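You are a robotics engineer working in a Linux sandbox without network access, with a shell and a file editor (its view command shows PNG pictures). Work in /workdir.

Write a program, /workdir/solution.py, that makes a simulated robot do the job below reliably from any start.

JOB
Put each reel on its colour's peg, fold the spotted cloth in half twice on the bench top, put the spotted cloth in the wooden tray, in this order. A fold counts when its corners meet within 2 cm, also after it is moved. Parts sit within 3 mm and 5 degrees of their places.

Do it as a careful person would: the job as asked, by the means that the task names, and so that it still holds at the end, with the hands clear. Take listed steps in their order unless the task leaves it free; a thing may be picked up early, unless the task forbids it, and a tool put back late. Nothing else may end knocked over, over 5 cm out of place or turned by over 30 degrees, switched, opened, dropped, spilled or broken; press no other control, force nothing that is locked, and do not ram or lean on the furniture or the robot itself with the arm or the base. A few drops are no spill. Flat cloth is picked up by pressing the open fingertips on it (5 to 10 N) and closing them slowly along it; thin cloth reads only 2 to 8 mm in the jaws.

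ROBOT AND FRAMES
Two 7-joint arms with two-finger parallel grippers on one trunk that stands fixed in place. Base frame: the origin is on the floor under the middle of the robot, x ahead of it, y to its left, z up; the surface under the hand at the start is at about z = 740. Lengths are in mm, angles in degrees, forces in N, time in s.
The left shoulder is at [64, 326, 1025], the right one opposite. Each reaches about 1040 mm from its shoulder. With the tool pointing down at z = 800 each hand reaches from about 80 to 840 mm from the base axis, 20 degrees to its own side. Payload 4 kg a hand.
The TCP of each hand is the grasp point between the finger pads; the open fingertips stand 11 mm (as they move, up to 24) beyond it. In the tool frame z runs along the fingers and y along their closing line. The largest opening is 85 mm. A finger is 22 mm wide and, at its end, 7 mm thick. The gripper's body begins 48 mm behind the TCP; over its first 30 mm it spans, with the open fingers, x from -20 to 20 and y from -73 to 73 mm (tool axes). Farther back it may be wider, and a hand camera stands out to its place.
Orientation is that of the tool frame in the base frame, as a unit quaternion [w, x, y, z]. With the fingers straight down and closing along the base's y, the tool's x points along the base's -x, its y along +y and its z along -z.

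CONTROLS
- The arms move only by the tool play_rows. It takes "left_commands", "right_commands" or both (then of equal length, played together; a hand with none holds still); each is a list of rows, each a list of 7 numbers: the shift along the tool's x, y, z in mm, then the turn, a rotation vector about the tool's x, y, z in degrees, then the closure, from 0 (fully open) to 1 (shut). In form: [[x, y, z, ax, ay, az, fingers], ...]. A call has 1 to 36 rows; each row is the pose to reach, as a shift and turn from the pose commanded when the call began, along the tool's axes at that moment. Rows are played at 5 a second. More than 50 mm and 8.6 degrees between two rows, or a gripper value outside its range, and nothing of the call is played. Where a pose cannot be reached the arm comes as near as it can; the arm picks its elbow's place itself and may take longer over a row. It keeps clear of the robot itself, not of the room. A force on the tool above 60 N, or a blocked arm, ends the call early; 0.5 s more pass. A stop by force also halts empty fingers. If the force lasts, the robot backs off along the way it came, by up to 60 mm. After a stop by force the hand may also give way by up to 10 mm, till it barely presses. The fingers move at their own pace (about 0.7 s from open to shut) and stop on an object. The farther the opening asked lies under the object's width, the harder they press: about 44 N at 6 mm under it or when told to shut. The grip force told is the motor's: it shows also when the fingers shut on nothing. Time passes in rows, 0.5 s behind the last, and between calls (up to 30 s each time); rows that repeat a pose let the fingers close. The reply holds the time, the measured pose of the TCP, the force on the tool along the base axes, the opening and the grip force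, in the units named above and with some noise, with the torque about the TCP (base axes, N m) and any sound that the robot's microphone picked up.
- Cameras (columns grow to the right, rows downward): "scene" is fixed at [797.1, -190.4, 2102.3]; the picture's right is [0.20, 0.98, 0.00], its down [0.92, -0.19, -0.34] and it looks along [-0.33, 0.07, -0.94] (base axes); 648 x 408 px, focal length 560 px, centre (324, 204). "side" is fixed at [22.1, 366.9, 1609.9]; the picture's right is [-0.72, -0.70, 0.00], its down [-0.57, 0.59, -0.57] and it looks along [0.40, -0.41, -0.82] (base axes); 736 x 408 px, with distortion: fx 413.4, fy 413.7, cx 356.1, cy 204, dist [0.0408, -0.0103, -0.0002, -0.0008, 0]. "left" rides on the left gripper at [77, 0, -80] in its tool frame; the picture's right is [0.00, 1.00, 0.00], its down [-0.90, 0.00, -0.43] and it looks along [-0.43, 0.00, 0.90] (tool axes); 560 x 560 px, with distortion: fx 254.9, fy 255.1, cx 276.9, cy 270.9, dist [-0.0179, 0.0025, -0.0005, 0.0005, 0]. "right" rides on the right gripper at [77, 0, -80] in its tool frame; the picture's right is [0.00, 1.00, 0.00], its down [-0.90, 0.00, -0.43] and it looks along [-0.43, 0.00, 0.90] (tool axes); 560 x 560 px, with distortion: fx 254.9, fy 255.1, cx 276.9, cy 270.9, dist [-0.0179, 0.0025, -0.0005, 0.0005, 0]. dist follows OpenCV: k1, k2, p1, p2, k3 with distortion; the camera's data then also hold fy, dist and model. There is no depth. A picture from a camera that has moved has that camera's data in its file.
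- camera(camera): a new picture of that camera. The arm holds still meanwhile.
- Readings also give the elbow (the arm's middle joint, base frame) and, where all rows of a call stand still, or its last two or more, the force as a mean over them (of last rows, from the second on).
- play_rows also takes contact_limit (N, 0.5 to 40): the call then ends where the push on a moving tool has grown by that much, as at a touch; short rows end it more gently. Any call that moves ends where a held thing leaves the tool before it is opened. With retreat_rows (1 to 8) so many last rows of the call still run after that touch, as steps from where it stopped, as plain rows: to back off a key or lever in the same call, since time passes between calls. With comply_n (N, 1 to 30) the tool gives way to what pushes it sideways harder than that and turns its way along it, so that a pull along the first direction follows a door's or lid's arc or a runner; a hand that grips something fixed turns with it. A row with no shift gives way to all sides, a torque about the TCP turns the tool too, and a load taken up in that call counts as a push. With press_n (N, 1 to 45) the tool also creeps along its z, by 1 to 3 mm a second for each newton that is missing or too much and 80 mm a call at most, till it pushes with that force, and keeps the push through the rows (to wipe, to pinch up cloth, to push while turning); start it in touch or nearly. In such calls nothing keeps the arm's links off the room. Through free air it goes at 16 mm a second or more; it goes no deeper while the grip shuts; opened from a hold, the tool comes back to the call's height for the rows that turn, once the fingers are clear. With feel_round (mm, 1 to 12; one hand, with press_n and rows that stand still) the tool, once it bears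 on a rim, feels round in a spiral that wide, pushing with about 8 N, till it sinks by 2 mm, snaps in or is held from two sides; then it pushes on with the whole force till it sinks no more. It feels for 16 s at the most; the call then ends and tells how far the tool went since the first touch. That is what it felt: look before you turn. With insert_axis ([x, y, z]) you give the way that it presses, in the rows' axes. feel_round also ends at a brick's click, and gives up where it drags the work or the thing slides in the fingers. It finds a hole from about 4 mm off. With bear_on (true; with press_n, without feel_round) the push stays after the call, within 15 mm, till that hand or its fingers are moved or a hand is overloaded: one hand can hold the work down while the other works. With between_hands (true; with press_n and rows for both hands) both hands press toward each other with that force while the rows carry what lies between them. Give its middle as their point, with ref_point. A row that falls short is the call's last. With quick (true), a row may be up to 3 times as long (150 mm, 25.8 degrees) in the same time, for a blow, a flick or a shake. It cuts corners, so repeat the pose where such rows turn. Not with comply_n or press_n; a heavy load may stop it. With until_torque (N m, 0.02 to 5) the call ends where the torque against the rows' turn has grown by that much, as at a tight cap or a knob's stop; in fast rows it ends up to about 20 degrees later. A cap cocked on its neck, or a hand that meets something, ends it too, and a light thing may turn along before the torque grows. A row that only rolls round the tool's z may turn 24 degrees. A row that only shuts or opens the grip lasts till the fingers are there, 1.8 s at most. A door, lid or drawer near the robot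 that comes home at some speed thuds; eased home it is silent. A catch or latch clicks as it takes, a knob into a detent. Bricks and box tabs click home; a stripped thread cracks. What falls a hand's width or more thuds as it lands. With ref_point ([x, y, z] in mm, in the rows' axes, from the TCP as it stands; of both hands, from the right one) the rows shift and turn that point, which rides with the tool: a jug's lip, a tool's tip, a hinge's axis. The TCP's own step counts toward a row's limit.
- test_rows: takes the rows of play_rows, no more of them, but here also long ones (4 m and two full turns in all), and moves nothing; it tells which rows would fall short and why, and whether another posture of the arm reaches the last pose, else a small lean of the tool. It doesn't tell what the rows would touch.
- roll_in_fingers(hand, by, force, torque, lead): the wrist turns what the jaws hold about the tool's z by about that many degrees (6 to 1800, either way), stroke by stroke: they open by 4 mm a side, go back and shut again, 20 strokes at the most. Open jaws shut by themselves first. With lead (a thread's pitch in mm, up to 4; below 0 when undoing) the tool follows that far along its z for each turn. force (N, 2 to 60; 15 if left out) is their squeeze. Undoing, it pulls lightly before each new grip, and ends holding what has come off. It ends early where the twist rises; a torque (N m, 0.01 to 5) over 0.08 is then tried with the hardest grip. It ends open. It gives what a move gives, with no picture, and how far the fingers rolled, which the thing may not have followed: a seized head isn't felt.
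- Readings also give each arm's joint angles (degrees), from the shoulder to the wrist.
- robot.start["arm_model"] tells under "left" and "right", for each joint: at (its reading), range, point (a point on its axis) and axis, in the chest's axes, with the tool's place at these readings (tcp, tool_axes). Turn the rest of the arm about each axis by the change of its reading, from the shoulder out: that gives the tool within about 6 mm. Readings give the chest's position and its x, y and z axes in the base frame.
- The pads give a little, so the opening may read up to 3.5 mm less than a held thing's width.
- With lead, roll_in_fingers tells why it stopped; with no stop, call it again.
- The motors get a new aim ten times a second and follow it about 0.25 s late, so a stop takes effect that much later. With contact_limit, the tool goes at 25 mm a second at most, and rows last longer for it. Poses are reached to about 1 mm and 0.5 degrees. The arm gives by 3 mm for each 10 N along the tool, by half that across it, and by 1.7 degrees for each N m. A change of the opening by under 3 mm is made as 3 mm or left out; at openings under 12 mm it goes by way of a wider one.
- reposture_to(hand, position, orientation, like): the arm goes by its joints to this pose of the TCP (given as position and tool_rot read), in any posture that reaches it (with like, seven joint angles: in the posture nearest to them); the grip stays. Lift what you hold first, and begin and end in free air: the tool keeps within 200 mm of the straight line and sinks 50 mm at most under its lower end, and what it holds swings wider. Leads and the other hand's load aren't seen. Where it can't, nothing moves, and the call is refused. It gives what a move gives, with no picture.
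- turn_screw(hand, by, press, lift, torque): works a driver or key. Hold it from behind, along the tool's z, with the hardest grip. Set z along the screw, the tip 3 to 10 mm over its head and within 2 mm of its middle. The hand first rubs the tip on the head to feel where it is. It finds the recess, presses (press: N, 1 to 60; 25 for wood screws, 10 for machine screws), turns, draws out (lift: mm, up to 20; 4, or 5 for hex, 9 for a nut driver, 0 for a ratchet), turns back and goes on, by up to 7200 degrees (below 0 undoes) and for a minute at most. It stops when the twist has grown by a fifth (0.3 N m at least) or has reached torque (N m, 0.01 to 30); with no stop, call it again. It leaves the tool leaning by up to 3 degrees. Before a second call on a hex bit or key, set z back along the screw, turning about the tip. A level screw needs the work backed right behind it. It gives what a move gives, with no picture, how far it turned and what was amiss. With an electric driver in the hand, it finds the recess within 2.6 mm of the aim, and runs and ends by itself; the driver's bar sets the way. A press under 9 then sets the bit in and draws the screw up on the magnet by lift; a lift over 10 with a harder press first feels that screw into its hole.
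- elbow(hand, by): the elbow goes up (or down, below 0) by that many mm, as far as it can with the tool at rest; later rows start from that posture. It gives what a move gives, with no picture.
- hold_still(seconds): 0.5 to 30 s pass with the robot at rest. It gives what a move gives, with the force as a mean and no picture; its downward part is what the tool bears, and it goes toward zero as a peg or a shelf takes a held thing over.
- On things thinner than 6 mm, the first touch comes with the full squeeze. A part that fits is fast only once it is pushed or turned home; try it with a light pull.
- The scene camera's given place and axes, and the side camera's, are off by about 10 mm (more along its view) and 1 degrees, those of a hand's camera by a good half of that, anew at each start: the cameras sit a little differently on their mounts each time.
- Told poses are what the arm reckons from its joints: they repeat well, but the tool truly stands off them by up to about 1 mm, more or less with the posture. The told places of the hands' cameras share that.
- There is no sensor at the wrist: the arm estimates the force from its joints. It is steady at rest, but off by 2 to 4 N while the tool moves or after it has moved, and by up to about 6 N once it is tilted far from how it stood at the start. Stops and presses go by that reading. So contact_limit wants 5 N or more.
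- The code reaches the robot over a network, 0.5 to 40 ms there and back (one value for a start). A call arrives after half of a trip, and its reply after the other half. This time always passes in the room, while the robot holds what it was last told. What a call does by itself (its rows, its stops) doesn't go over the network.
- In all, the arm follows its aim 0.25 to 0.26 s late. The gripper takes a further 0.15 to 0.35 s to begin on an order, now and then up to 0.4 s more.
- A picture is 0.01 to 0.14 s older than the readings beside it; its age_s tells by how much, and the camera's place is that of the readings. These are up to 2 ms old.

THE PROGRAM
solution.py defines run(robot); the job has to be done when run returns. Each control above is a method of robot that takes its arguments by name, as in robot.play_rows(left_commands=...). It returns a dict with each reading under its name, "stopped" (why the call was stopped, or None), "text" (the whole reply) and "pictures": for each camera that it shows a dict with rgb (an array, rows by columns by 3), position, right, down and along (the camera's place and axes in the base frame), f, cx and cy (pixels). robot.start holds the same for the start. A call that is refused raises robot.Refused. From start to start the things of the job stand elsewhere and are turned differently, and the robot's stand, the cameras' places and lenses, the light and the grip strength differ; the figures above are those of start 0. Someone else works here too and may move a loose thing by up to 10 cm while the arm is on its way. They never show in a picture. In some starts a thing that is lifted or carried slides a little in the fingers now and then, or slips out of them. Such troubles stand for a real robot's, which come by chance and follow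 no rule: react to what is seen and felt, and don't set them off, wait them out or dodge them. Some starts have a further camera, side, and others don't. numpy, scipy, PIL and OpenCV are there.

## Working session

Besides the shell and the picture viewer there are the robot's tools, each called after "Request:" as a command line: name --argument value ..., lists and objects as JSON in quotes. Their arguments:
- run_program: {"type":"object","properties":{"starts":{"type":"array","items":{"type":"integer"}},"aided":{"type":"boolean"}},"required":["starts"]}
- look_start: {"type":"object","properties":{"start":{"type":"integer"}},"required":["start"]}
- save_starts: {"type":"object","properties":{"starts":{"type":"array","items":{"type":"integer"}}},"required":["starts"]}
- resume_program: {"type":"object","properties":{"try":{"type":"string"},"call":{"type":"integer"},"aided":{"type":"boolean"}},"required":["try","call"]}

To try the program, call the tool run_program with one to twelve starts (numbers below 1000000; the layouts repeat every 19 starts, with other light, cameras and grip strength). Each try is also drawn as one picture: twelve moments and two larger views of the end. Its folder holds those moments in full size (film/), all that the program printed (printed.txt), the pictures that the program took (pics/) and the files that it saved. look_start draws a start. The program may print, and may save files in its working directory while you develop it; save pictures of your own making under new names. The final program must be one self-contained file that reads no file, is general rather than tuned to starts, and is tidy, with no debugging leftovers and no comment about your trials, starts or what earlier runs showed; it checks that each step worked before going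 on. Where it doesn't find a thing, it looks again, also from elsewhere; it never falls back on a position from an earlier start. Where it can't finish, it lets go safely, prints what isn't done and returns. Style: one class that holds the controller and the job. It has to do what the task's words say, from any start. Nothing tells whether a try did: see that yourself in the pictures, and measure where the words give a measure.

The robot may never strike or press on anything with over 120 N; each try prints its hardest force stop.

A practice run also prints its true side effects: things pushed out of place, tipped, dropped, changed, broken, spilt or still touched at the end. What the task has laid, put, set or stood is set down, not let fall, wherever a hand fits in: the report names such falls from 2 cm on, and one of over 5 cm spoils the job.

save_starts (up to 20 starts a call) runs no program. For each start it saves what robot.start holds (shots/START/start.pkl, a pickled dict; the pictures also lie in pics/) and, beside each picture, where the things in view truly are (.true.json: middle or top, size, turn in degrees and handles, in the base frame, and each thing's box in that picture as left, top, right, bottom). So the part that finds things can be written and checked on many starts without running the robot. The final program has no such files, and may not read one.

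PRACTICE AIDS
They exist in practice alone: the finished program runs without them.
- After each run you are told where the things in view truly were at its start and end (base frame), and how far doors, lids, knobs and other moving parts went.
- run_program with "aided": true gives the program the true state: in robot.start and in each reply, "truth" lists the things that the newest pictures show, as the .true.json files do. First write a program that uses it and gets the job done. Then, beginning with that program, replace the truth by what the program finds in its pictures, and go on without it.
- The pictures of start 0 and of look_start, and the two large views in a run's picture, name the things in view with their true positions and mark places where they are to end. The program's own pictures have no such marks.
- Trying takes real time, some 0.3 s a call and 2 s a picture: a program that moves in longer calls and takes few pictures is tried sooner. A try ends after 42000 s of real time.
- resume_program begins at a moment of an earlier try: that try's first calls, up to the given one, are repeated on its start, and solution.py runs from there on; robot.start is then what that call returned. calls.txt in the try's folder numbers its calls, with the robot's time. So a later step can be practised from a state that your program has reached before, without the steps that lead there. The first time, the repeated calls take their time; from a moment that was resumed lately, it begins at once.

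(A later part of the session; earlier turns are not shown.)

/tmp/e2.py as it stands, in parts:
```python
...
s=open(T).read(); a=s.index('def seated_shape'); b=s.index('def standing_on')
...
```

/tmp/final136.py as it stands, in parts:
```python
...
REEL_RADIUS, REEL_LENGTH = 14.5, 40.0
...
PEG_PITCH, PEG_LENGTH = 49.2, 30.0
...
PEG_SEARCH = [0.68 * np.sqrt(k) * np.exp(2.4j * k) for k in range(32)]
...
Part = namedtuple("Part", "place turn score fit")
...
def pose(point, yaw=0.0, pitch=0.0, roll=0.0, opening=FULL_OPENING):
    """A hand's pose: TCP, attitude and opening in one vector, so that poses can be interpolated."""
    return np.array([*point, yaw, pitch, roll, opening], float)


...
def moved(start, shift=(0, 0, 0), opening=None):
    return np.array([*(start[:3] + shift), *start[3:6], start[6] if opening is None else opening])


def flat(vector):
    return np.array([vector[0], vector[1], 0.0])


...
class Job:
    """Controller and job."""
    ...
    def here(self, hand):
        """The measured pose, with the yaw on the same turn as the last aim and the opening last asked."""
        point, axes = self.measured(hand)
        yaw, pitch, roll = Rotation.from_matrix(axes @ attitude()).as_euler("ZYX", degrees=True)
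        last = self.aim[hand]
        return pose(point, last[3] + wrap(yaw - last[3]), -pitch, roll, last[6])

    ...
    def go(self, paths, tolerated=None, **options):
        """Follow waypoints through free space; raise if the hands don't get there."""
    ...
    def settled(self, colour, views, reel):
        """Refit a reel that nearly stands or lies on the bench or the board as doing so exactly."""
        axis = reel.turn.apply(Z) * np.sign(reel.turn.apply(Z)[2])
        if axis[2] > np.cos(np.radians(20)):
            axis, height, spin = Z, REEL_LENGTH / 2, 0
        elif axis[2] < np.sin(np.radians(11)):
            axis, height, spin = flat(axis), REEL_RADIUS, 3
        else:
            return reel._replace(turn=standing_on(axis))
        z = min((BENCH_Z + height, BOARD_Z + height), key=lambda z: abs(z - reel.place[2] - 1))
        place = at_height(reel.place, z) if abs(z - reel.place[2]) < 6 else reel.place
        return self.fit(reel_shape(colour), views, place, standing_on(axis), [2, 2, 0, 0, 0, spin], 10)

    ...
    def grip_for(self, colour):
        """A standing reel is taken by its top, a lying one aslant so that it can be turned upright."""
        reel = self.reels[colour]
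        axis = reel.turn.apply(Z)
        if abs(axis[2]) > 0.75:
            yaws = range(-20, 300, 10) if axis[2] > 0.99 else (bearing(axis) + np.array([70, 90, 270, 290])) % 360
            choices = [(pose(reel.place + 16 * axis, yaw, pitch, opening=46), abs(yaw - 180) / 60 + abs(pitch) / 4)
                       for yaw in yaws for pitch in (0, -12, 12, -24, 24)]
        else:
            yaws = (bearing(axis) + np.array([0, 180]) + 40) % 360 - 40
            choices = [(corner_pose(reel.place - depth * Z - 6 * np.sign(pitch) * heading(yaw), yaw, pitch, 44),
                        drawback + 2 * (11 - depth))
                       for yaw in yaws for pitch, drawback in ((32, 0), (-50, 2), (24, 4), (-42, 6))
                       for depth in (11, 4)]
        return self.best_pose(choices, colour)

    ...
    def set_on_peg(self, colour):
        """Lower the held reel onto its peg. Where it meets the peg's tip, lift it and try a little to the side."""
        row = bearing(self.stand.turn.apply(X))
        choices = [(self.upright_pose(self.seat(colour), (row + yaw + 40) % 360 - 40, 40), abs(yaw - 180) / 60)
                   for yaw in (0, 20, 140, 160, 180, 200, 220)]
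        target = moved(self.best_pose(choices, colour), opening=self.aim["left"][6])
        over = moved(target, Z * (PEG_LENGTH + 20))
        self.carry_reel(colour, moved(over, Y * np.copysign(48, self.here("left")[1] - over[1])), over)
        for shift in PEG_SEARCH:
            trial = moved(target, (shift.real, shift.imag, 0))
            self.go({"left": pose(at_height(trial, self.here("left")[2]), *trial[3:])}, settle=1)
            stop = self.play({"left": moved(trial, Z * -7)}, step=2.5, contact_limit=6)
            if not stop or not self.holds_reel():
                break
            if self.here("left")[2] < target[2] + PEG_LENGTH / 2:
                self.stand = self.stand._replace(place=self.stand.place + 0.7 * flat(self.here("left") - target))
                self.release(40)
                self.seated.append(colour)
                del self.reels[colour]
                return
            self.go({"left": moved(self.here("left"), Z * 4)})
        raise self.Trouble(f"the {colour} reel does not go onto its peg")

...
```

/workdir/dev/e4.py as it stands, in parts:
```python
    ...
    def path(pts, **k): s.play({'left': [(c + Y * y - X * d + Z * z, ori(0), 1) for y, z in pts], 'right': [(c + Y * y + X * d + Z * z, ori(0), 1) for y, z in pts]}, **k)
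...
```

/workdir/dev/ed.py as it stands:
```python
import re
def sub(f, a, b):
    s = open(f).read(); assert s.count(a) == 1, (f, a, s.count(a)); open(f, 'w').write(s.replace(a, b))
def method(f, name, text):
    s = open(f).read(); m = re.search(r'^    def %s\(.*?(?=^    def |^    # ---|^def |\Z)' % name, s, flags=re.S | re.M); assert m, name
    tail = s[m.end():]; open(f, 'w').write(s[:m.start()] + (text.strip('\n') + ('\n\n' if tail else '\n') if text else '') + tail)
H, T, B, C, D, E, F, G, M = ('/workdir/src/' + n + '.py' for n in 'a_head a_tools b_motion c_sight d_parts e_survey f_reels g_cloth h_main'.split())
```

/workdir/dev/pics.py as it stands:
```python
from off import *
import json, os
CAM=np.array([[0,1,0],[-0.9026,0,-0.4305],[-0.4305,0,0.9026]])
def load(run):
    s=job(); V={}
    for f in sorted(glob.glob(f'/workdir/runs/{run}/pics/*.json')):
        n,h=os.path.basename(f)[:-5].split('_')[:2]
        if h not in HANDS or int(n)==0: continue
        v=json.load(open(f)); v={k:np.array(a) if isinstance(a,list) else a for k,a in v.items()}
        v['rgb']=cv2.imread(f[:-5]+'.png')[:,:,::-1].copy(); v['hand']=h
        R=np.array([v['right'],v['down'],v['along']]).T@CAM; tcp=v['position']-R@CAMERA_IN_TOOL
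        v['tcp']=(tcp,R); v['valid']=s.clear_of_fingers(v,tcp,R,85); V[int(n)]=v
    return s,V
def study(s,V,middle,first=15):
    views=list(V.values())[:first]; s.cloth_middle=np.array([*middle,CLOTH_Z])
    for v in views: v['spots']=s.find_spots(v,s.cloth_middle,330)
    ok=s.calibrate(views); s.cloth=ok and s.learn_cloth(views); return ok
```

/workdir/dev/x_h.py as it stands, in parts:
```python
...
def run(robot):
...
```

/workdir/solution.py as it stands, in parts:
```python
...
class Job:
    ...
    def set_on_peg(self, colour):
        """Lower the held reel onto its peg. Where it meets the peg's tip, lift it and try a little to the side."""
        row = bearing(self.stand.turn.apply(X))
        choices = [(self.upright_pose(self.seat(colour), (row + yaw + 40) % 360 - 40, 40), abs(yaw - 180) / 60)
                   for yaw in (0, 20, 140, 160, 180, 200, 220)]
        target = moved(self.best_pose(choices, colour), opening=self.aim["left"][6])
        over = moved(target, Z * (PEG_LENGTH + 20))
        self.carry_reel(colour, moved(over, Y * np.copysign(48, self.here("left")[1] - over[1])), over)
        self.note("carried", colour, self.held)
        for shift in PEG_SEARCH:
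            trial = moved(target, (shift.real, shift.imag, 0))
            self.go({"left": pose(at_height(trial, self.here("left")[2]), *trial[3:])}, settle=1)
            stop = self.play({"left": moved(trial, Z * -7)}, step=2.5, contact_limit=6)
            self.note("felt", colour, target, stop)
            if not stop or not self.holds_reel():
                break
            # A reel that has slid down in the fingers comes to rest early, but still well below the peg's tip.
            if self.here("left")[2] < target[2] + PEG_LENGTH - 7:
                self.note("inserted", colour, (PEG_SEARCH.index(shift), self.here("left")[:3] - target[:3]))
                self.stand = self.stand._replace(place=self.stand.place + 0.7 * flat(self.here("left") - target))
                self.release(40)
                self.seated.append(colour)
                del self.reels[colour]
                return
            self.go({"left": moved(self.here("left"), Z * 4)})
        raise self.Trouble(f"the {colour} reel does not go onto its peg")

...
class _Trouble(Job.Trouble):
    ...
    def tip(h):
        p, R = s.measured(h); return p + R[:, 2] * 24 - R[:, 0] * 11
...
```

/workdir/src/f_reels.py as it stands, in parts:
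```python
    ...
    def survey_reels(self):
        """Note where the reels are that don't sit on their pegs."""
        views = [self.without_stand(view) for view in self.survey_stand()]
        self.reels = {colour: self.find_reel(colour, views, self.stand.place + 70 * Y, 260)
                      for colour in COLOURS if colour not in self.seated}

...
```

```bash
cd /workdir && python3 - <<'E'
import cv2, numpy as np
ims=[cv2.imread(f'runs/137_start267/pics/{n:03d}_left.png') for n in (164,169,172,175,179)]
ims=[cv2.resize(i[60:420,100:460],None,fx=1.2,fy=1.2) for i in ims]; ims.append(ims[0]*0)
cv2.imwrite('view/a.png',np.vstack([np.hstack(ims[:3]),np.hstack(ims[3:])]))
E
cat > dev/t267.py <<'E'
import sys; sys.path.insert(0,'/workdir/dev')
from pics import *
from multiprocessing import Pool
R={'137_start267':((568,-244),(485,10)),'136_start248':((568,-244),(485,10)),'136_start247':((501,-94),(435,160)),'136_start249':((536,-180),(485,60)),'136_start250':((462,-204),(385,60)),'136_start252':((450,-199),(385,60)),'136_start253':((511,-200),(435,60)),'136_start254':((489,-204),(435,110)),'136_start258':((455,-145),(435,110)),'136_start261':((497,-232),(485,60)),
'137_start255':((524,-117),(435,160)),'137_start256':((543,-103),(485,160)),'137_start259':((454,-183),(385,110)),'137_start260':((553,-245),(485,10)),'137_start262':((588,-108),(535,160)),'137_start264':((559,-215),(535,60)),'137_start265':((526,-290),(535,10))}
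def f(run):
    mid,st=R[run]; s,V=load(run); study(s,V,mid); out=[]
    s.stand=Part(np.array([*st,763.3]),Rotation.identity(),0,0); s.frame=np.array([*st,749.]); s.seated=[]
    vs=list(V.values())[20:23]; s.views_around=lambda *a:vs
    def settled(colour,views,reel):
        r=Job.settled(s,colour,views,reel); out.append(f"{colour[:3]} {np.degrees(np.arccos(min(1,abs(reel.turn.apply(Z)[2])))):.0f} {reel.fit:.2f}>{r.fit:.2f}"); return r
    s.settled=settled; s.survey_reels(); return run[-3:]+' '+' | '.join(out)
print('\n'.join(Pool(4).map(f,R)))
E
OMP_NUM_THREADS=1 python3 dev/t267.py
```

```text
267 red 88 0.73>0.71 | yel 2 0.73>0.70 | blu 4 0.79>0.72 | gre 17 0.84>0.41 | bla 1 0.79>0.78
248 red 85 0.69>0.65 | yel 2 0.62>0.60 | blu 5 0.68>0.62 | gre 16 0.76>0.51 | bla 1 0.70>0.67
247 red 0 0.72>0.69 | yel 2 0.77>0.72 | blu 88 0.86>0.85 | gre 2 0.76>0.72 | bla 1 0.71>0.66
249 red 1 0.72>0.68 | yel 3 0.74>0.69 | blu 3 0.72>0.68 | gre 3 0.72>0.67 | bla 1 0.69>0.67
250 red 1 0.72>0.68 | yel 3 0.80>0.72 | blu 88 0.77>0.75 | gre 2 0.73>0.70 | bla 1 0.69>0.64
252 red 2 0.81>0.74 | yel 4 0.82>0.66 | blu 89 0.84>0.83 | gre 89 0.86>0.85 | bla 1 0.74>0.66
253 red 1 0.71>0.70 | yel 2 0.77>0.73 | blu 3 0.75>0.70 | gre 88 0.81>0.81 | bla 1 0.72>0.70
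254 red 88 0.83>0.82 | yel 3 0.79>0.74 | blu 4 0.77>0.71 | gre 90 0.86>0.85 | bla 0 0.72>0.72
258 red 2 0.85>0.78 | yel 5 0.77>0.67 | blu 89 0.77>0.76 | gre 3 0.76>0.73 | bla 0 0.74>0.71
261 red 1 0.75>0.73 | yel 3 0.75>0.69 | blu 87 0.78>0.76 | gre 2 0.72>0.70 | bla 1 0.67>0.66
255 red 1 0.64>0.63 | yel 90 0.76>0.76 | blu 88 0.76>0.75 | gre 3 0.66>0.62 | bla 2 0.68>0.66
256 red 1 0.76>0.72 | yel 4 0.75>0.63 | blu 3 0.78>0.74 | gre 1 0.75>0.72 | bla 0 0.75>0.72
259 red 2 0.79>0.73 | yel 5 0.80>0.70 | blu 2 0.73>0.69 | gre 0 0.71>0.67 | bla 79 0.75>0.69
260 red 1 0.74>0.69 | yel 3 0.73>0.66 | blu 3 0.69>0.64 | gre 2 0.69>0.66 | bla 2 0.72>0.68
262 red 1 0.77>0.74 | yel 89 0.83>0.83 | blu 2 0.66>0.62 | gre 1 0.73>0.71 | bla 2 0.78>0.75
264 red 2 0.84>0.80 | yel 88 0.80>0.79 | blu 3 0.79>0.75 | gre 1 0.78>0.75 | bla 81 0.76>0.71
265 red 1 0.74>0.71 | yel 90 0.83>0.83 | blu 3 0.70>0.65 | gre 2 0.80>0.75 | bla 1 0.69>0.68
```

View /workdir/view/a.png

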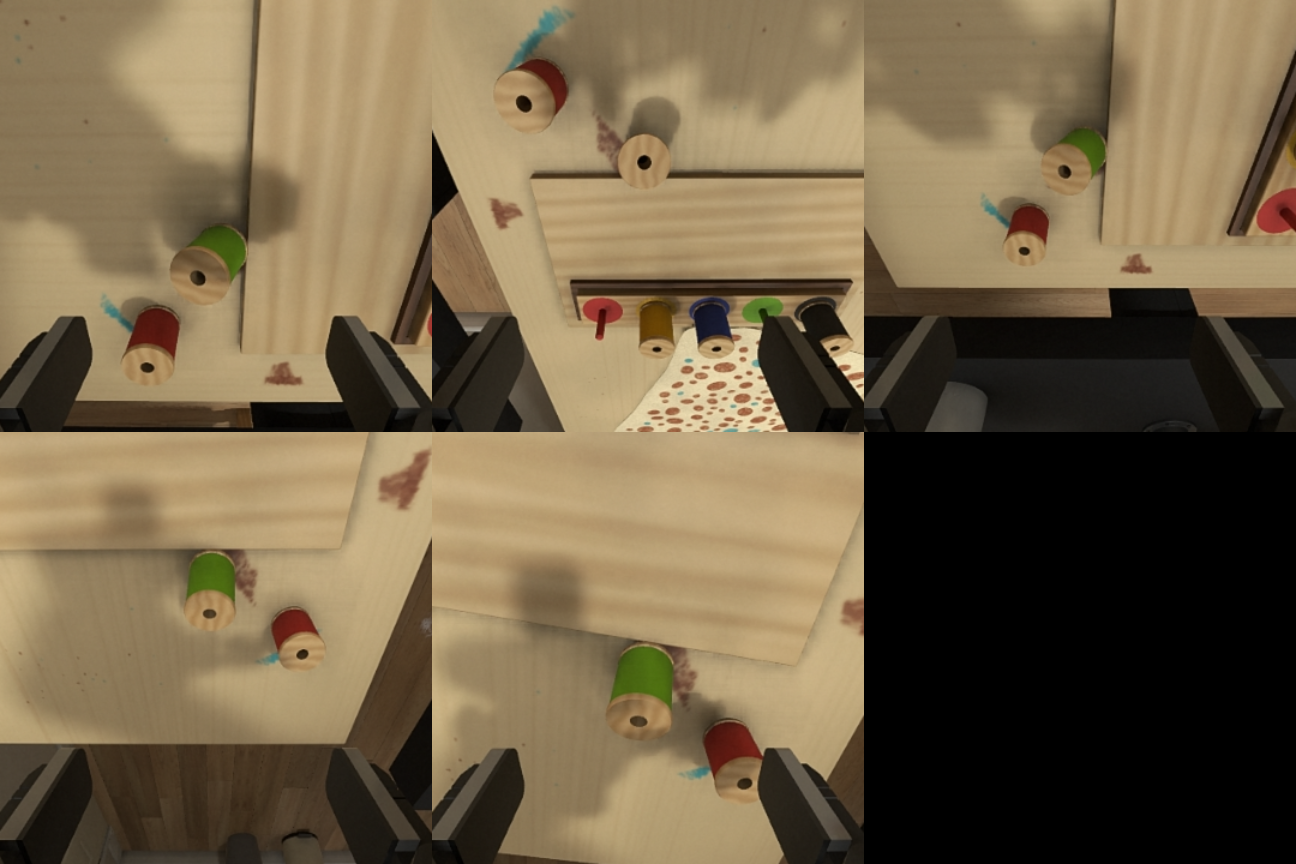

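```bash
cd /workdir && python3 - <<'E'
import sys; sys.path.insert(0,'/workdir/dev')
from ed import *
sub(D,"np.cos(np.radians(20))","np.cos(np.radians(10))")
sub(F,"""            # A reel that has slid down in the fingers comes to rest early, but still well below the peg's tip.
            if self.here("left")[2] < target[2] + PEG_LENGTH - 7:""","""            # A reel that has slid down in the fingers comes to rest early, but still well below the peg's tip.
            height = self.here("left")[2] - target[2]
            if height < tip - 7:""")
sub(F,"""            self.go({"left": moved(self.here("left"), Z * 4)})
""","""            tip = min(height, PEG_LENGTH)
            self.go({"left": moved(self.here("left"), Z * 4)})
""")
sub(F,"        for shift in PEG_SEARCH:\n","        tip = PEG_LENGTH\n        for shift in PEG_SEARCH:\n")
sub(F,"""            choices = [(pose(reel.place + 16 * axis, yaw, pitch, opening=46), abs(yaw - 180) / 60 + abs(pitch) / 4)
""","""            top, opening = reel.place + 16 * axis, 46 + REEL_LENGTH * np.linalg.norm(flat(axis))
            choices = [(pose(top, yaw, pitch, opening=opening), abs(yaw - 180) / 60 + abs(pitch) / 4)
""")
E
python3 final.py; diff /tmp/final136.py solution.py; cp solution.py /tmp/final149.py; cp -r src /tmp/src149
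```

```text
unused set()
undefined {'goals'}
self? set() lines 1584
310a311,315
> def lies(reel):
>     """Whether a reel is on its side, flat or propped up, rather than on its end."""
>     return abs(reel.turn.apply(Z)[2]) < 0.75
> 
> 
766c771
<         if axis[2] > np.cos(np.radians(20)):
---
>         if axis[2] > np.cos(np.radians(10)):
918c923
<         if abs(axis[2]) > 0.75:
---
>         if not lies(reel):
920c925,926
<             choices = [(pose(reel.place + 16 * axis, yaw, pitch, opening=46), abs(yaw - 180) / 60 + abs(pitch) / 4)
---
>             top, opening = reel.place + 16 * axis, 46 + REEL_LENGTH * np.linalg.norm(flat(axis))
>             choices = [(pose(top, yaw, pitch, opening=opening), abs(yaw - 180) / 60 + abs(pitch) / 4)
1062a1069
>         tip = PEG_LENGTH
1069c1076,1078
<             if self.here("left")[2] < target[2] + PEG_LENGTH / 2:
---
>             # A reel that has slid down in the fingers comes to rest early, but still well below the peg's tip.
>             height = self.here("left")[2] - target[2]
>             if height < tip - 7:
1074a1084
>             tip = min(height, PEG_LENGTH)
1185c1195
<                     if turns[colour] % 3 == 0 and abs(self.reels[colour].turn.apply(Z)[2]) < 0.4:
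---
>                     if turns[colour] % 3 == 0 and lies(self.reels[colour]):
```

Request:
run_program --starts '[286,305,289,295,301,296,299,285,290,292,293,302]'

```text
start 286: the program ran to its end; ended at 526 s after 344 calls; force stops 0; side effects: none; picture: runs/149_start286/film.png
truly, at the start (base frame, mm): red waxed thread reel middle [313.0, 4.0, 754.0], turned -89.0 degrees; yellow waxed thread reel middle [478.0, 118.0, 769.0], turned -160.0 degrees; blue waxed thread reel middle [329.0, 127.0, 760.0], turned -171.0 degrees; green waxed thread reel middle [424.0, 154.0, 764.0], turned 129.0 degrees; black waxed thread reel middle [534.0, 74.0, 769.0], turned -113.0 degrees; spotted cloth middle [568.0, -244.0, 741.0], its own corners [[479.0, -20.0, 757.0], [367.0, -361.0, 741.0], [650.0, -462.0, 741.0], [761.0, -118.0, 742.0]], 100% lying open; bench top top [685.0, -305.0, 740.0], turned -90.0 degrees; sewing tray top [490.0, -573.0, 745.0], turned -90.0 degrees; reel board middle [485.0, 50.0, 747.0], turned -90.0 degrees; reel stand middle [485.0, 10.0, 771.0], turned -90.0 degrees; wooden tray middle [490.0, -573.0, 752.0], turned -90.0 degrees
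truly, at the end (base frame, mm): red waxed thread reel middle [387.0, 9.0, 783.0], turned 45.0 degrees; yellow waxed thread reel middle [436.0, 10.0, 783.0], turned -160.0 degrees; blue waxed thread reel middle [484.0, 10.0, 783.0], turned -171.0 degrees; green waxed thread reel middle [534.0, 10.0, 783.0], turned 136.0 degrees; black waxed thread reel middle [583.0, 11.0, 783.0], turned -74.0 degrees; spotted cloth middle [488.0, -576.0, 749.0], its own corners [[407.0, -489.0, 750.0], [410.0, -501.0, 752.0], [408.0, -499.0, 746.0], [413.0, -498.0, 748.0]], 27% lying open; bench top top [685.0, -305.0, 740.0], turned -90.0 degrees; sewing tray top [490.0, -573.0, 745.0], turned -90.0 degrees; wooden tray middle [490.0, -573.0, 752.0], turned -90.0 degrees; reel stand middle [485.0, 10.0, 771.0], turned -90.0 degrees; reel board middle [485.0, 50.0, 747.0], turned -90.0 degrees; teal t-shirt middle [679.0, -796.0, 772.0], its own corners (two of the hem, then the upper outer ends) [[591.0, -804.0, 742.0], [664.0, -791.0, 741.0], [724.0, -894.0, 741.0], [620.0, -720.0, 741.0]], the middle of its top edge [766.0, -819.0, 742.0], 21% lying open
Done.

start 305: the program ran to its end; ended at 503 s after 348 calls; force stops 0; side effects: none; picture: runs/149_start305/film.png
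truly, at the start (base frame, mm): red waxed thread reel middle [313.0, 4.0, 754.0], turned -89.0 degrees; yellow waxed thread reel middle [478.0, 118.0, 769.0], turned -160.0 degrees; blue waxed thread reel middle [329.0, 127.0, 760.0], turned -171.0 degrees; green waxed thread reel middle [424.0, 154.0, 764.0], turned 129.0 degrees; black waxed thread reel middle [534.0, 74.0, 769.0], turned -113.0 degrees; spotted cloth middle [568.0, -244.0, 741.0], its own corners [[479.0, -20.0, 757.0], [367.0, -361.0, 741.0], [650.0, -462.0, 741.0], [761.0, -118.0, 742.0]], 100% lying open; bench top top [685.0, -305.0, 740.0], turned -90.0 degrees; sewing tray top [490.0, -573.0, 745.0], turned -90.0 degrees; reel stand middle [485.0, 10.0, 771.0], turned -90.0 degrees; reel board middle [485.0, 50.0, 747.0], turned -90.0 degrees; wooden tray middle [490.0, -573.0, 752.0], turned -90.0 degrees
truly, at the end (base frame, mm): red waxed thread reel middle [387.0, 10.0, 783.0], turned 46.0 degrees; yellow waxed thread reel middle [435.0, 10.0, 783.0], turned -160.0 degrees; blue waxed thread reel middle [485.0, 10.0, 783.0], turned -171.0 degrees; green waxed thread reel middle [533.0, 9.0, 783.0], turned 135.0 degrees; black waxed thread reel middle [583.0, 9.0, 783.0], turned -74.0 degrees; spotted cloth middle [485.0, -578.0, 750.0], its own corners [[403.0, -492.0, 749.0], [406.0, -506.0, 752.0], [402.0, -504.0, 746.0], [408.0, -502.0, 748.0]], 27% lying open; bench top top [685.0, -305.0, 740.0], turned -90.0 degrees; sewing tray top [490.0, -573.0, 745.0], turned -90.0 degrees; wooden tray middle [490.0, -573.0, 752.0], turned -90.0 degrees; reel stand middle [485.0, 10.0, 771.0], turned -90.0 degrees; reel board middle [485.0, 50.0, 747.0], turned -90.0 degrees; teal t-shirt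 middle [679.0, -796.0, 772.0], its own corners (two of the hem, then the upper outer ends) [[591.0, -804.0, 742.0], [664.0, -791.0, 741.0], [724.0, -894.0, 741.0], [620.0, -720.0, 741.0]], the middle of its top edge [766.0, -819.0, 742.0], 21% lying open
Done.

start 289: the program ran to its end; ended at 630 s after 434 calls; force stops 0; side effects: none; picture: runs/149_start289/film.png
truly, at the start (base frame, mm): red waxed thread reel middle [382.0, 173.0, 769.0], turned 170.0 degrees; yellow waxed thread reel middle [562.0, 138.0, 754.0], turned 92.0 degrees; blue waxed thread reel middle [313.0, 222.0, 754.0], turned 1.0 degrees; green waxed thread reel middle [332.0, 139.0, 769.0], turned 77.0 degrees; black waxed thread reel middle [225.0, 161.0, 760.0], turned 166.0 degrees; spotted cloth middle [420.0, -163.0, 741.0], its own corners [[348.0, 64.0, 750.0], [211.0, -265.0, 741.0], [486.0, -387.0, 741.0], [620.0, -51.0, 742.0]], 100% lying open; bench top top [585.0, -255.0, 740.0], turned -90.0 degrees; sewing tray top [352.0, -515.0, 745.0], turned -89.0 degrees; reel stand middle [385.0, 57.0, 775.0], turned -89.0 degrees; reel board middle [385.0, 100.0, 747.0], turned -90.0 degrees; wooden tray middle [352.0, -515.0, 752.0], turned -89.0 degrees
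truly, at the end (base frame, mm): red waxed thread reel middle [286.0, 75.0, 783.0], turned 172.0 degrees; yellow waxed thread reel middle [335.0, 75.0, 783.0], turned 87.0 degrees; blue waxed thread reel middle [384.0, 75.0, 783.0], turned 115.0 degrees; green waxed thread reel middle [433.0, 76.0, 783.0], turned 77.0 degrees; black waxed thread reel middle [482.0, 77.0, 783.0], turned 166.0 degrees; spotted cloth middle [345.0, -522.0, 750.0], its own corners [[265.0, -436.0, 749.0], [269.0, -448.0, 752.0], [264.0, -445.0, 746.0], [272.0, -443.0, 747.0]], 27% lying open; bench top top [585.0, -255.0, 740.0], turned -90.0 degrees; sewing tray top [352.0, -515.0, 745.0], turned -89.0 degrees; wooden tray middle [352.0, -515.0, 752.0], turned -89.0 degrees; reel stand middle [384.0, 75.0, 771.0], turned -89.0 degrees; reel board middle [384.0, 115.0, 747.0], turned -89.0 degrees; teal t-shirt middle [579.0, -746.0, 772.0], its own corners (two of the hem, then the upper outer ends) [[492.0, -753.0, 742.0], [564.0, -741.0, 741.0], [624.0, -844.0, 741.0], [520.0, -670.0, 741.0]], the middle of its top edge [666.0, -769.0, 742.0], 21% lying open
Done.

start 295: the program ran to its end; ended at 598 s after 395 calls; force stops 0; side effects: none; picture: runs/149_start295/film.png
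truly, at the start (base frame, mm): red waxed thread reel middle [391.0, 276.0, 754.0], turned -5.0 degrees; yellow waxed thread reel middle [325.0, 230.0, 769.0], turned -177.0 degrees; blue waxed thread reel middle [235.0, 246.0, 760.0], turned 47.0 degrees; green waxed thread reel middle [544.0, 140.0, 760.0], turned -27.0 degrees; black waxed thread reel middle [471.0, 189.0, 769.0], turned -109.0 degrees; spotted cloth middle [441.0, -107.0, 741.0], its own corners [[332.0, 105.0, 754.0], [253.0, -240.0, 741.0], [543.0, -316.0, 741.0], [621.0, 38.0, 742.0]], 100% lying open; bench top top [585.0, -205.0, 740.0], turned -90.0 degrees; sewing tray top [332.0, -463.0, 745.0], turned -89.0 degrees; reel stand middle [384.0, 134.0, 769.0], turned 91.0 degrees; reel board middle [385.0, 150.0, 747.0], turned -90.0 degrees; wooden tray middle [332.0, -463.0, 752.0], turned -89.0 degrees
truly, at the end (base frame, mm): red waxed thread reel middle [286.0, 116.0, 783.0], turned 5.0 degrees; yellow waxed thread reel middle [335.0, 115.0, 783.0], turned -178.0 degrees; blue waxed thread reel middle [383.0, 115.0, 783.0], turned 51.0 degrees; green waxed thread reel middle [433.0, 115.0, 783.0], turned -24.0 degrees; black waxed thread reel middle [481.0, 115.0, 783.0], turned -110.0 degrees; spotted cloth middle [334.0, -464.0, 749.0], its own corners [[250.0, -381.0, 749.0], [252.0, -394.0, 752.0], [254.0, -387.0, 746.0], [259.0, -387.0, 748.0]], 27% lying open; bench top top [585.0, -205.0, 740.0], turned -90.0 degrees; sewing tray top [332.0, -463.0, 745.0], turned -89.0 degrees; wooden tray middle [332.0, -463.0, 752.0], turned -89.0 degrees; reel stand middle [384.0, 115.0, 771.0], turned -90.0 degrees; reel board middle [384.0, 155.0, 747.0], turned -90.0 degrees;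 teal t-shirt middle [579.0, -696.0, 772.0], its own corners (two of the hem, then the upper outer ends) [[491.0, -704.0, 742.0], [564.0, -691.0, 741.0], [624.0, -794.0, 741.0], [520.0, -620.0, 741.0]], the middle of its top edge [666.0, -719.0, 742.0], 21% lying open
Done.

start 301: the program ran to its end; ended at 605 s after 418 calls; force stops 0; side effects: none; picture: runs/149_start301/film.png
truly, at the start (base frame, mm): red waxed thread reel middle [348.0, 177.0, 769.0], turned -172.0 degrees; yellow waxed thread reel middle [552.0, 195.0, 769.0], turned -90.0 degrees; blue waxed thread reel middle [261.0, 112.0, 754.0], turned -81.0 degrees; green waxed thread reel middle [359.0, 271.0, 754.0], turned -21.0 degrees; black waxed thread reel middle [427.0, 198.0, 769.0], turned 152.0 degrees; spotted cloth middle [478.0, -113.0, 741.0], its own corners [[398.0, 112.0, 750.0], [274.0, -221.0, 741.0], [552.0, -334.0, 741.0], [675.0, 7.0, 742.0]], 100% lying open; bench top top [635.0, -205.0, 740.0], turned -90.0 degrees; sewing tray top [408.0, -497.0, 745.0], turned -89.0 degrees; reel stand middle [435.0, 105.0, 775.0], turned -90.0 degrees; reel board middle [435.0, 150.0, 747.0], turned -90.0 degrees
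truly, at the end (base frame, mm): red waxed thread reel middle [338.0, 113.0, 783.0], turned -161.0 degrees; yellow waxed thread reel middle [387.0, 114.0, 783.0], turned -88.0 degrees; blue waxed thread reel middle [436.0, 114.0, 783.0], turned 166.0 degrees; green waxed thread reel middle [485.0, 115.0, 783.0], turned -2.0 degrees; black waxed thread reel middle [534.0, 115.0, 783.0], turned 135.0 degrees; spotted cloth middle [409.0, -508.0, 749.0], its own corners [[329.0, -420.0, 749.0], [331.0, -435.0, 753.0], [331.0, -428.0, 746.0], [336.0, -429.0, 748.0]], 27% lying open; bench top top [635.0, -205.0, 740.0], turned -90.0 degrees; sewing tray top [408.0, -497.0, 745.0], turned -89.0 degrees; wooden tray middle [408.0, -497.0, 752.0], turned -89.0 degrees; reel stand middle [436.0, 114.0, 771.0], turned -89.0 degrees; reel board middle [435.0, 153.0, 747.0], turned -89.0 degrees; teal t-shirt middle [629.0, -696.0, 772.0], its own corners (two of the hem, then the upper outer ends) [[542.0, -703.0, 742.0], [614.0, -691.0, 741.0], [674.0, -794.0, 741.0], [570.0, -620.0, 741.0]], the middle of its top edge [716.0, -719.0, 742.0], 21% lying open
Done.

start 296: the program ran to its end; ended at 618 s after 439 calls; force stops 0; side effects: none; picture: runs/149_start296/film.png
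truly, at the start (base frame, mm): red waxed thread reel middle [594.0, 208.0, 760.0], turned -68.0 degrees; yellow waxed thread reel middle [595.0, 116.0, 760.0], turned -104.0 degrees; blue waxed thread reel middle [256.0, 176.0, 754.0], turned -81.0 degrees; green waxed thread reel middle [276.0, 131.0, 760.0], turned -98.0 degrees; black waxed thread reel middle [451.0, 188.0, 769.0], turned -44.0 degrees; spotted cloth middle [455.0, -145.0, 741.0], its own corners [[301.0, 44.0, 741.0], [300.0, -319.0, 741.0], [600.0, -328.0, 741.0], [601.0, 35.0, 742.0]], 100% lying open; bench top top [635.0, -205.0, 740.0], turned -90.0 degrees; sewing tray top [404.0, -511.0, 745.0], turned -89.0 degrees; reel board middle [435.0, 150.0, 747.0], turned -90.0 degrees; reel stand middle [435.0, 110.0, 771.0], turned -90.0 degrees; wooden tray middle [404.0, -511.0, 752.0], turned -89.0 degrees
truly, at the end (base frame, mm): red waxed thread reel middle [337.0, 110.0, 783.0], turned -69.0 degrees; yellow waxed thread reel middle [385.0, 110.0, 783.0], turned -104.0 degrees; blue waxed thread reel middle [435.0, 110.0, 783.0], turned 28.0 degrees; green waxed thread reel middle [484.0, 110.0, 783.0], turned -46.0 degrees; black waxed thread reel middle [533.0, 110.0, 783.0], turned -45.0 degrees; spotted cloth middle [407.0, -517.0, 749.0], its own corners [[326.0, -429.0, 750.0], [328.0, -441.0, 752.0], [328.0, -439.0, 746.0], [333.0, -439.0, 748.0]], 27% lying open; bench top top [635.0, -205.0, 740.0], turned -90.0 degrees; sewing tray top [404.0, -511.0, 745.0], turned -89.0 degrees; wooden tray middle [404.0, -511.0, 752.0], turned -89.0 degrees; reel stand middle [434.0, 110.0, 771.0], turned -90.0 degrees; reel board middle [434.0, 150.0, 747.0], turned -90.0 degrees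; teal t-shirt middle [629.0, -696.0, 772.0], its own corners (two of the hem, then the upper outer ends) [[541.0, -704.0, 742.0], [614.0, -691.0, 741.0], [674.0, -794.0, 741.0], [570.0, -620.0, 741.0]], the middle of its top edge [716.0, -719.0, 742.0], 21% lying open
Trying again: the blue reel slipped out of the fingers.
Trying again: the blue reel was stopped on its way (out of reach).
Trying again: the blue reel slipped out of the fingers.
Done.

start 299: the program ran to its end; ended at 457 s after 329 calls; force stops 0; side effects: none; picture: runs/149_start299/film.png
truly, at the start (base frame, mm): red waxed thread reel middle [488.0, 164.0, 769.0], turned 33.0 degrees; yellow waxed thread reel middle [603.0, 145.0, 769.0], turned -90.0 degrees; blue waxed thread reel middle [302.0, 131.0, 755.0], turned -88.0 degrees; green waxed thread reel middle [426.0, 145.0, 769.0], turned -90.0 degrees; black waxed thread reel middle [544.0, 145.0, 769.0], turned -90.0 degrees; spotted cloth middle [497.0, -232.0, 742.0], its own corners [[409.0, -6.0, 741.0], [297.0, -350.0, 741.0], [575.0, -438.0, 752.0], [691.0, -107.0, 742.0]], 100% lying open; bench top top [685.0, -255.0, 740.0], turned -90.0 degrees; sewing tray top [494.0, -515.0, 745.0], turned -84.0 degrees; reel stand middle [485.0, 60.0, 771.0], turned -90.0 degrees; reel board middle [485.0, 100.0, 747.0], turned -90.0 degrees; wooden tray middle [494.0, -515.0, 752.0], turned -84.0 degrees
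truly, at the end (base frame, mm): red waxed thread reel middle [388.0, 61.0, 783.0], turned 33.0 degrees; yellow waxed thread reel middle [437.0, 61.0, 783.0], turned -84.0 degrees; blue waxed thread reel middle [487.0, 61.0, 783.0], turned -104.0 degrees; green waxed thread reel middle [536.0, 61.0, 783.0], turned -90.0 degrees; black waxed thread reel middle [585.0, 61.0, 783.0], turned -90.0 degrees; spotted cloth middle [495.0, -521.0, 750.0], its own corners [[397.0, -452.0, 749.0], [402.0, -465.0, 752.0], [403.0, -459.0, 746.0], [409.0, -457.0, 748.0]], 27% lying open; bench top top [685.0, -255.0, 740.0], turned -90.0 degrees; sewing tray top [494.0, -515.0, 745.0], turned -84.0 degrees; wooden tray middle [494.0, -515.0, 752.0], turned -84.0 degrees; reel stand middle [486.0, 61.0, 771.0], turned -90.0 degrees; reel board middle [486.0, 100.0, 747.0], turned -90.0 degrees; teal t-shirt middle [679.0, -746.0, 772.0], its own corners (two of the hem, then the upper outer ends) [[592.0, -753.0, 742.0], [664.0, -741.0, 741.0], [724.0, -844.0, 741.0], [620.0, -670.0, 741.0]], the middle of its top edge [766.0, -769.0, 742.0], 21% lying open
Done.

start 285: the program ran to its end; ended at 483 s after 345 calls; force stops 0; side effects: none; picture: runs/149_start285/film.png
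truly, at the start (base frame, mm): red waxed thread reel middle [431.0, 271.0, 769.0], turned -25.0 degrees; yellow waxed thread reel middle [553.0, 245.0, 769.0], turned -90.0 degrees; blue waxed thread reel middle [354.0, 322.0, 754.0], turned 174.0 degrees; green waxed thread reel middle [299.0, 238.0, 769.0], turned -101.0 degrees; black waxed thread reel middle [426.0, 216.0, 769.0], turned -104.0 degrees; spotted cloth middle [501.0, -94.0, 741.0], its own corners [[370.0, 112.0, 741.0], [327.0, -248.0, 741.0], [624.0, -292.0, 741.0], [667.0, 68.0, 742.0]], 100% lying open; bench top top [635.0, -155.0, 740.0], turned -90.0 degrees; sewing tray top [391.0, -422.0, 745.0], turned -95.0 degrees; reel stand middle [435.0, 160.0, 771.0], turned -90.0 degrees; reel board middle [435.0, 200.0, 747.0], turned -90.0 degrees; wooden tray middle [391.0, -422.0, 752.0], turned -95.0 degrees
truly, at the end (base frame, mm): red waxed thread reel middle [338.0, 160.0, 783.0], turned -22.0 degrees; yellow waxed thread reel middle [387.0, 160.0, 783.0], turned -89.0 degrees; blue waxed thread reel middle [436.0, 160.0, 783.0], turned 125.0 degrees; green waxed thread reel middle [485.0, 160.0, 783.0], turned -102.0 degrees; black waxed thread reel middle [534.0, 159.0, 783.0], turned -110.0 degrees; spotted cloth middle [392.0, -434.0, 749.0], its own corners [[316.0, -344.0, 749.0], [316.0, -361.0, 752.0], [316.0, -351.0, 746.0], [321.0, -352.0, 748.0]], 27% lying open; bench top top [635.0, -155.0, 740.0], turned -90.0 degrees; sewing tray top [391.0, -422.0, 745.0], turned -95.0 degrees; wooden tray middle [391.0, -422.0, 752.0], turned -95.0 degrees; reel stand middle [436.0, 160.0, 771.0], turned -90.0 degrees; reel board middle [435.0, 200.0, 747.0], turned -90.0 degrees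; teal t-shirt middle [629.0, -646.0, 772.0], its own corners (two of the hem, then the upper outer ends) [[542.0, -653.0, 742.0], [614.0, -641.0, 741.0], [674.0, -744.0, 741.0], [570.0, -570.0, 741.0]], the middle of its top edge [716.0, -669.0, 742.0], 21% lying open
Done.

start 290: the program ran to its end; ended at 592 s after 406 calls; force stops 0; side effects: none; picture: runs/149_start290/film.png
truly, at the start (base frame, mm): red waxed thread reel middle [266.0, 134.0, 769.0], turned -95.0 degrees; yellow waxed thread reel middle [543.0, 94.0, 760.0], turned 155.0 degrees; blue waxed thread reel middle [252.0, 218.0, 755.0], turned -180.0 degrees; green waxed thread reel middle [361.0, 220.0, 754.0], turned -11.0 degrees; black waxed thread reel middle [444.0, 145.0, 769.0], turned -90.0 degrees; spotted cloth middle [450.0, -199.0, 741.0], its own corners [[318.0, 7.0, 741.0], [276.0, -354.0, 741.0], [573.0, -397.0, 741.0], [615.0, -37.0, 742.0]], 100% lying open; bench top top [585.0, -255.0, 740.0], turned -90.0 degrees; sewing tray top [329.0, -539.0, 745.0], turned -91.0 degrees; reel board middle [385.0, 100.0, 747.0], turned -90.0 degrees; reel stand middle [385.0, 60.0, 771.0], turned -90.0 degrees; wooden tray middle [329.0, -539.0, 752.0], turned -91.0 degrees
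truly, at the end (base frame, mm): red waxed thread reel middle [288.0, 59.0, 783.0], turned -75.0 degrees; yellow waxed thread reel middle [337.0, 59.0, 783.0], turned 155.0 degrees; blue waxed thread reel middle [386.0, 60.0, 783.0], turned 173.0 degrees; green waxed thread reel middle [435.0, 59.0, 783.0], turned 59.0 degrees; black waxed thread reel middle [484.0, 59.0, 783.0], turned -89.0 degrees; spotted cloth middle [334.0, -549.0, 750.0], its own corners [[255.0, -460.0, 749.0], [257.0, -473.0, 752.0], [258.0, -469.0, 746.0], [263.0, -469.0, 748.0]], 26% lying open; bench top top [585.0, -255.0, 740.0], turned -90.0 degrees; sewing tray top [329.0, -539.0, 745.0], turned -91.0 degrees; wooden tray middle [329.0, -539.0, 752.0], turned -91.0 degrees; reel stand middle [386.0, 59.0, 771.0], turned -90.0 degrees; reel board middle [385.0, 100.0, 747.0], turned -90.0 degrees; teal t-shirt middle [579.0, -746.0, 772.0], its own corners (two of the hem, then the upper outer ends) [[492.0, -753.0, 742.0], [564.0, -741.0, 741.0], [624.0, -844.0, 741.0], [520.0, -670.0, 741.0]], the middle of its top edge [666.0, -769.0, 742.0], 21% lying open
Trying again: the red reel slipped out of the fingers.
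Trying again: the green reel slipped out of the fingers.
Done.

start 292: the program ran to its end; ended at 396 s after 305 calls; force stops 0; side effects: none; picture: runs/149_start292/film.png
truly, at the start (base frame, mm): red waxed thread reel middle [440.0, 265.0, 754.0], turned -6.0 degrees; yellow waxed thread reel middle [528.0, 189.0, 769.0], turned -165.0 degrees; blue waxed thread reel middle [279.0, 239.0, 760.0], turned 156.0 degrees; green waxed thread reel middle [380.0, 263.0, 754.0], turned 176.0 degrees; black waxed thread reel middle [426.0, 162.0, 769.0], turned 82.0 degrees; spotted cloth middle [489.0, -204.0, 744.0], its own corners [[398.0, 21.0, 741.0], [292.0, -326.0, 742.0], [571.0, -411.0, 746.0], [681.0, -77.0, 742.0]], 100% lying open; bench top top [635.0, -205.0, 740.0], turned -90.0 degrees; sewing tray top [470.0, -455.0, 745.0], turned -87.0 degrees; reel stand middle [435.0, 110.0, 771.0], turned -90.0 degrees; reel board middle [435.0, 150.0, 747.0], turned -90.0 degrees; wooden tray middle [470.0, -455.0, 752.0], turned -87.0 degrees
truly, at the end (base frame, mm): red waxed thread reel middle [337.0, 110.0, 783.0], turned 45.0 degrees; yellow waxed thread reel middle [387.0, 111.0, 783.0], turned -84.0 degrees; blue waxed thread reel middle [436.0, 111.0, 783.0], turned 156.0 degrees; green waxed thread reel middle [485.0, 110.0, 783.0], turned 105.0 degrees; black waxed thread reel middle [533.0, 111.0, 783.0], turned 163.0 degrees; spotted cloth middle [532.0, -71.0, 746.0], its own corners [[363.0, -68.0, 741.0], [377.0, -66.0, 743.0], [635.0, -191.0, 743.0], [632.0, -182.0, 741.0]], 43% lying open; bench top top [635.0, -205.0, 740.0], turned -90.0 degrees; sewing tray top [470.0, -455.0, 745.0], turned -87.0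 degrees; reel stand middle [435.0, 110.0, 771.0], turned -90.0 degrees; reel board middle [435.0, 150.0, 747.0], turned -90.0 degrees
Trying again: the red reel slipped out of the fingers.
Trying again: the corners of the first fold do not meet.
Trying again: the cloth does not lie open.
Trying again: the cloth does not lie open.
Trying again: the cloth does not lie open.
Stopped: the cloth could not be folded. Not done: the cloth folded twice, the cloth in the tray.

start 293: the program ran to its end; ended at 555 s after 404 calls; force stops 0; side effects: none; picture: runs/149_start293/film.png
truly, at the start (base frame, mm): red waxed thread reel middle [442.0, 280.0, 769.0], turned 138.0 degrees; yellow waxed thread reel middle [602.0, 228.0, 754.0], turned -92.0 degrees; blue waxed thread reel middle [255.0, 270.0, 754.0], turned 96.0 degrees; green waxed thread reel middle [343.0, 266.0, 769.0], turned -67.0 degrees; black waxed thread reel middle [520.0, 238.0, 769.0], turned -38.0 degrees; spotted cloth middle [524.0, -117.0, 741.0], its own corners [[456.0, 114.0, 748.0], [314.0, -217.0, 742.0], [590.0, -321.0, 772.0], [728.0, -9.0, 742.0]], 100% lying open; bench top top [635.0, -155.0, 740.0], turned -90.0 degrees; sewing tray top [436.0, -404.0, 745.0], turned -102.0 degrees; reel board middle [435.0, 200.0, 747.0], turned -90.0 degrees; reel stand middle [435.0, 160.0, 771.0], turned -90.0 degrees
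truly, at the end (base frame, mm): red waxed thread reel middle [338.0, 159.0, 783.0], turned 137.0 degrees; yellow waxed thread reel middle [387.0, 159.0, 783.0], turned -15.0 degrees; blue waxed thread reel middle [436.0, 159.0, 783.0], turned -35.0 degrees; green waxed thread reel middle [485.0, 160.0, 783.0], turned -119.0 degrees; black waxed thread reel middle [534.0, 159.0, 783.0], turned -41.0 degrees; spotted cloth middle [435.0, -411.0, 749.0], its own corners [[365.0, -313.0, 749.0], [366.0, -329.0, 752.0], [367.0, -323.0, 746.0], [371.0, -324.0, 748.0]], 27% lying open; bench top top [635.0, -155.0, 740.0], turned -90.0 degrees; sewing tray top [436.0, -404.0, 745.0], turned -102.0 degrees; wooden tray middle [436.0, -404.0, 752.0], turned -102.0 degrees; reel stand middle [436.0, 160.0, 771.0], turned -90.0 degrees; reel board middle [435.0, 200.0, 747.0], turned -90.0 degrees; teal t-shirt middle [629.0, -646.0, 772.0], its own corners (two of the hem, then the upper outer ends) [[541.0, -654.0, 742.0], [614.0, -641.0, 741.0], [674.0, -744.0, 741.0], [570.0, -570.0, 741.0]], the middle of its top edge [716.0, -669.0, 742.0], 21% lying open
Trying again: no room for the hand.
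Done.

start 302: the program ran to its end; ended at 507 s after 358 calls; force stops 0; side effects: none; picture: runs/149_start302/film.png
truly, at the start (base frame, mm): red waxed thread reel middle [691.0, 1.0, 760.0], turned 29.0 degrees; yellow waxed thread reel middle [698.0, 137.0, 754.0], turned 93.0 degrees; blue waxed thread reel middle [401.0, 176.0, 769.0], turned -104.0 degrees; green waxed thread reel middle [451.0, 117.0, 769.0], turned 136.0 degrees; black waxed thread reel middle [468.0, 211.0, 754.0], turned 176.0 degrees; spotted cloth middle [559.0, -215.0, 741.0], its own corners [[484.0, 15.0, 750.0], [352.0, -320.0, 741.0], [628.0, -437.0, 741.0], [759.0, -100.0, 742.0]], 100% lying open; bench top top [735.0, -255.0, 740.0], turned -90.0 degrees; sewing tray top [507.0, -560.0, 745.0], turned -87.0 degrees; reel board middle [535.0, 100.0, 747.0], turned -90.0 degrees; reel stand middle [535.0, 60.0, 771.0], turned -90.0 degrees
truly, at the end (base frame, mm): red waxed thread reel middle [437.0, 61.0, 783.0], turned 29.0 degrees; yellow waxed thread reel middle [485.0, 61.0, 783.0], turned 95.0 degrees; blue waxed thread reel middle [535.0, 61.0, 783.0], turned -104.0 degrees; green waxed thread reel middle [583.0, 61.0, 783.0], turned 138.0 degrees; black waxed thread reel middle [633.0, 61.0, 783.0], turned 115.0 degrees; spotted cloth middle [506.0, -562.0, 749.0], its own corners [[415.0, -484.0, 750.0], [420.0, -498.0, 752.0], [418.0, -494.0, 746.0], [422.0, -495.0, 748.0]], 27% lying open; bench top top [735.0, -255.0, 740.0], turned -90.0 degrees; sewing tray top [507.0, -560.0, 745.0], turned -87.0 degrees; wooden tray middle [507.0, -560.0, 752.0], turned -87.0 degrees; reel stand middle [535.0, 61.0, 771.0], turned -90.0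 degrees; reel board middle [535.0, 100.0, 747.0], turned -90.0 degrees; teal t-shirt middle [729.0, -746.0, 772.0], its own corners (two of the hem, then the upper outer ends) [[642.0, -753.0, 742.0], [714.0, -741.0, 741.0], [774.0, -844.0, 741.0], [670.0, -670.0, 741.0]], the middle of its top edge [816.0, -769.0, 742.0], 21% lying open
Done.
```

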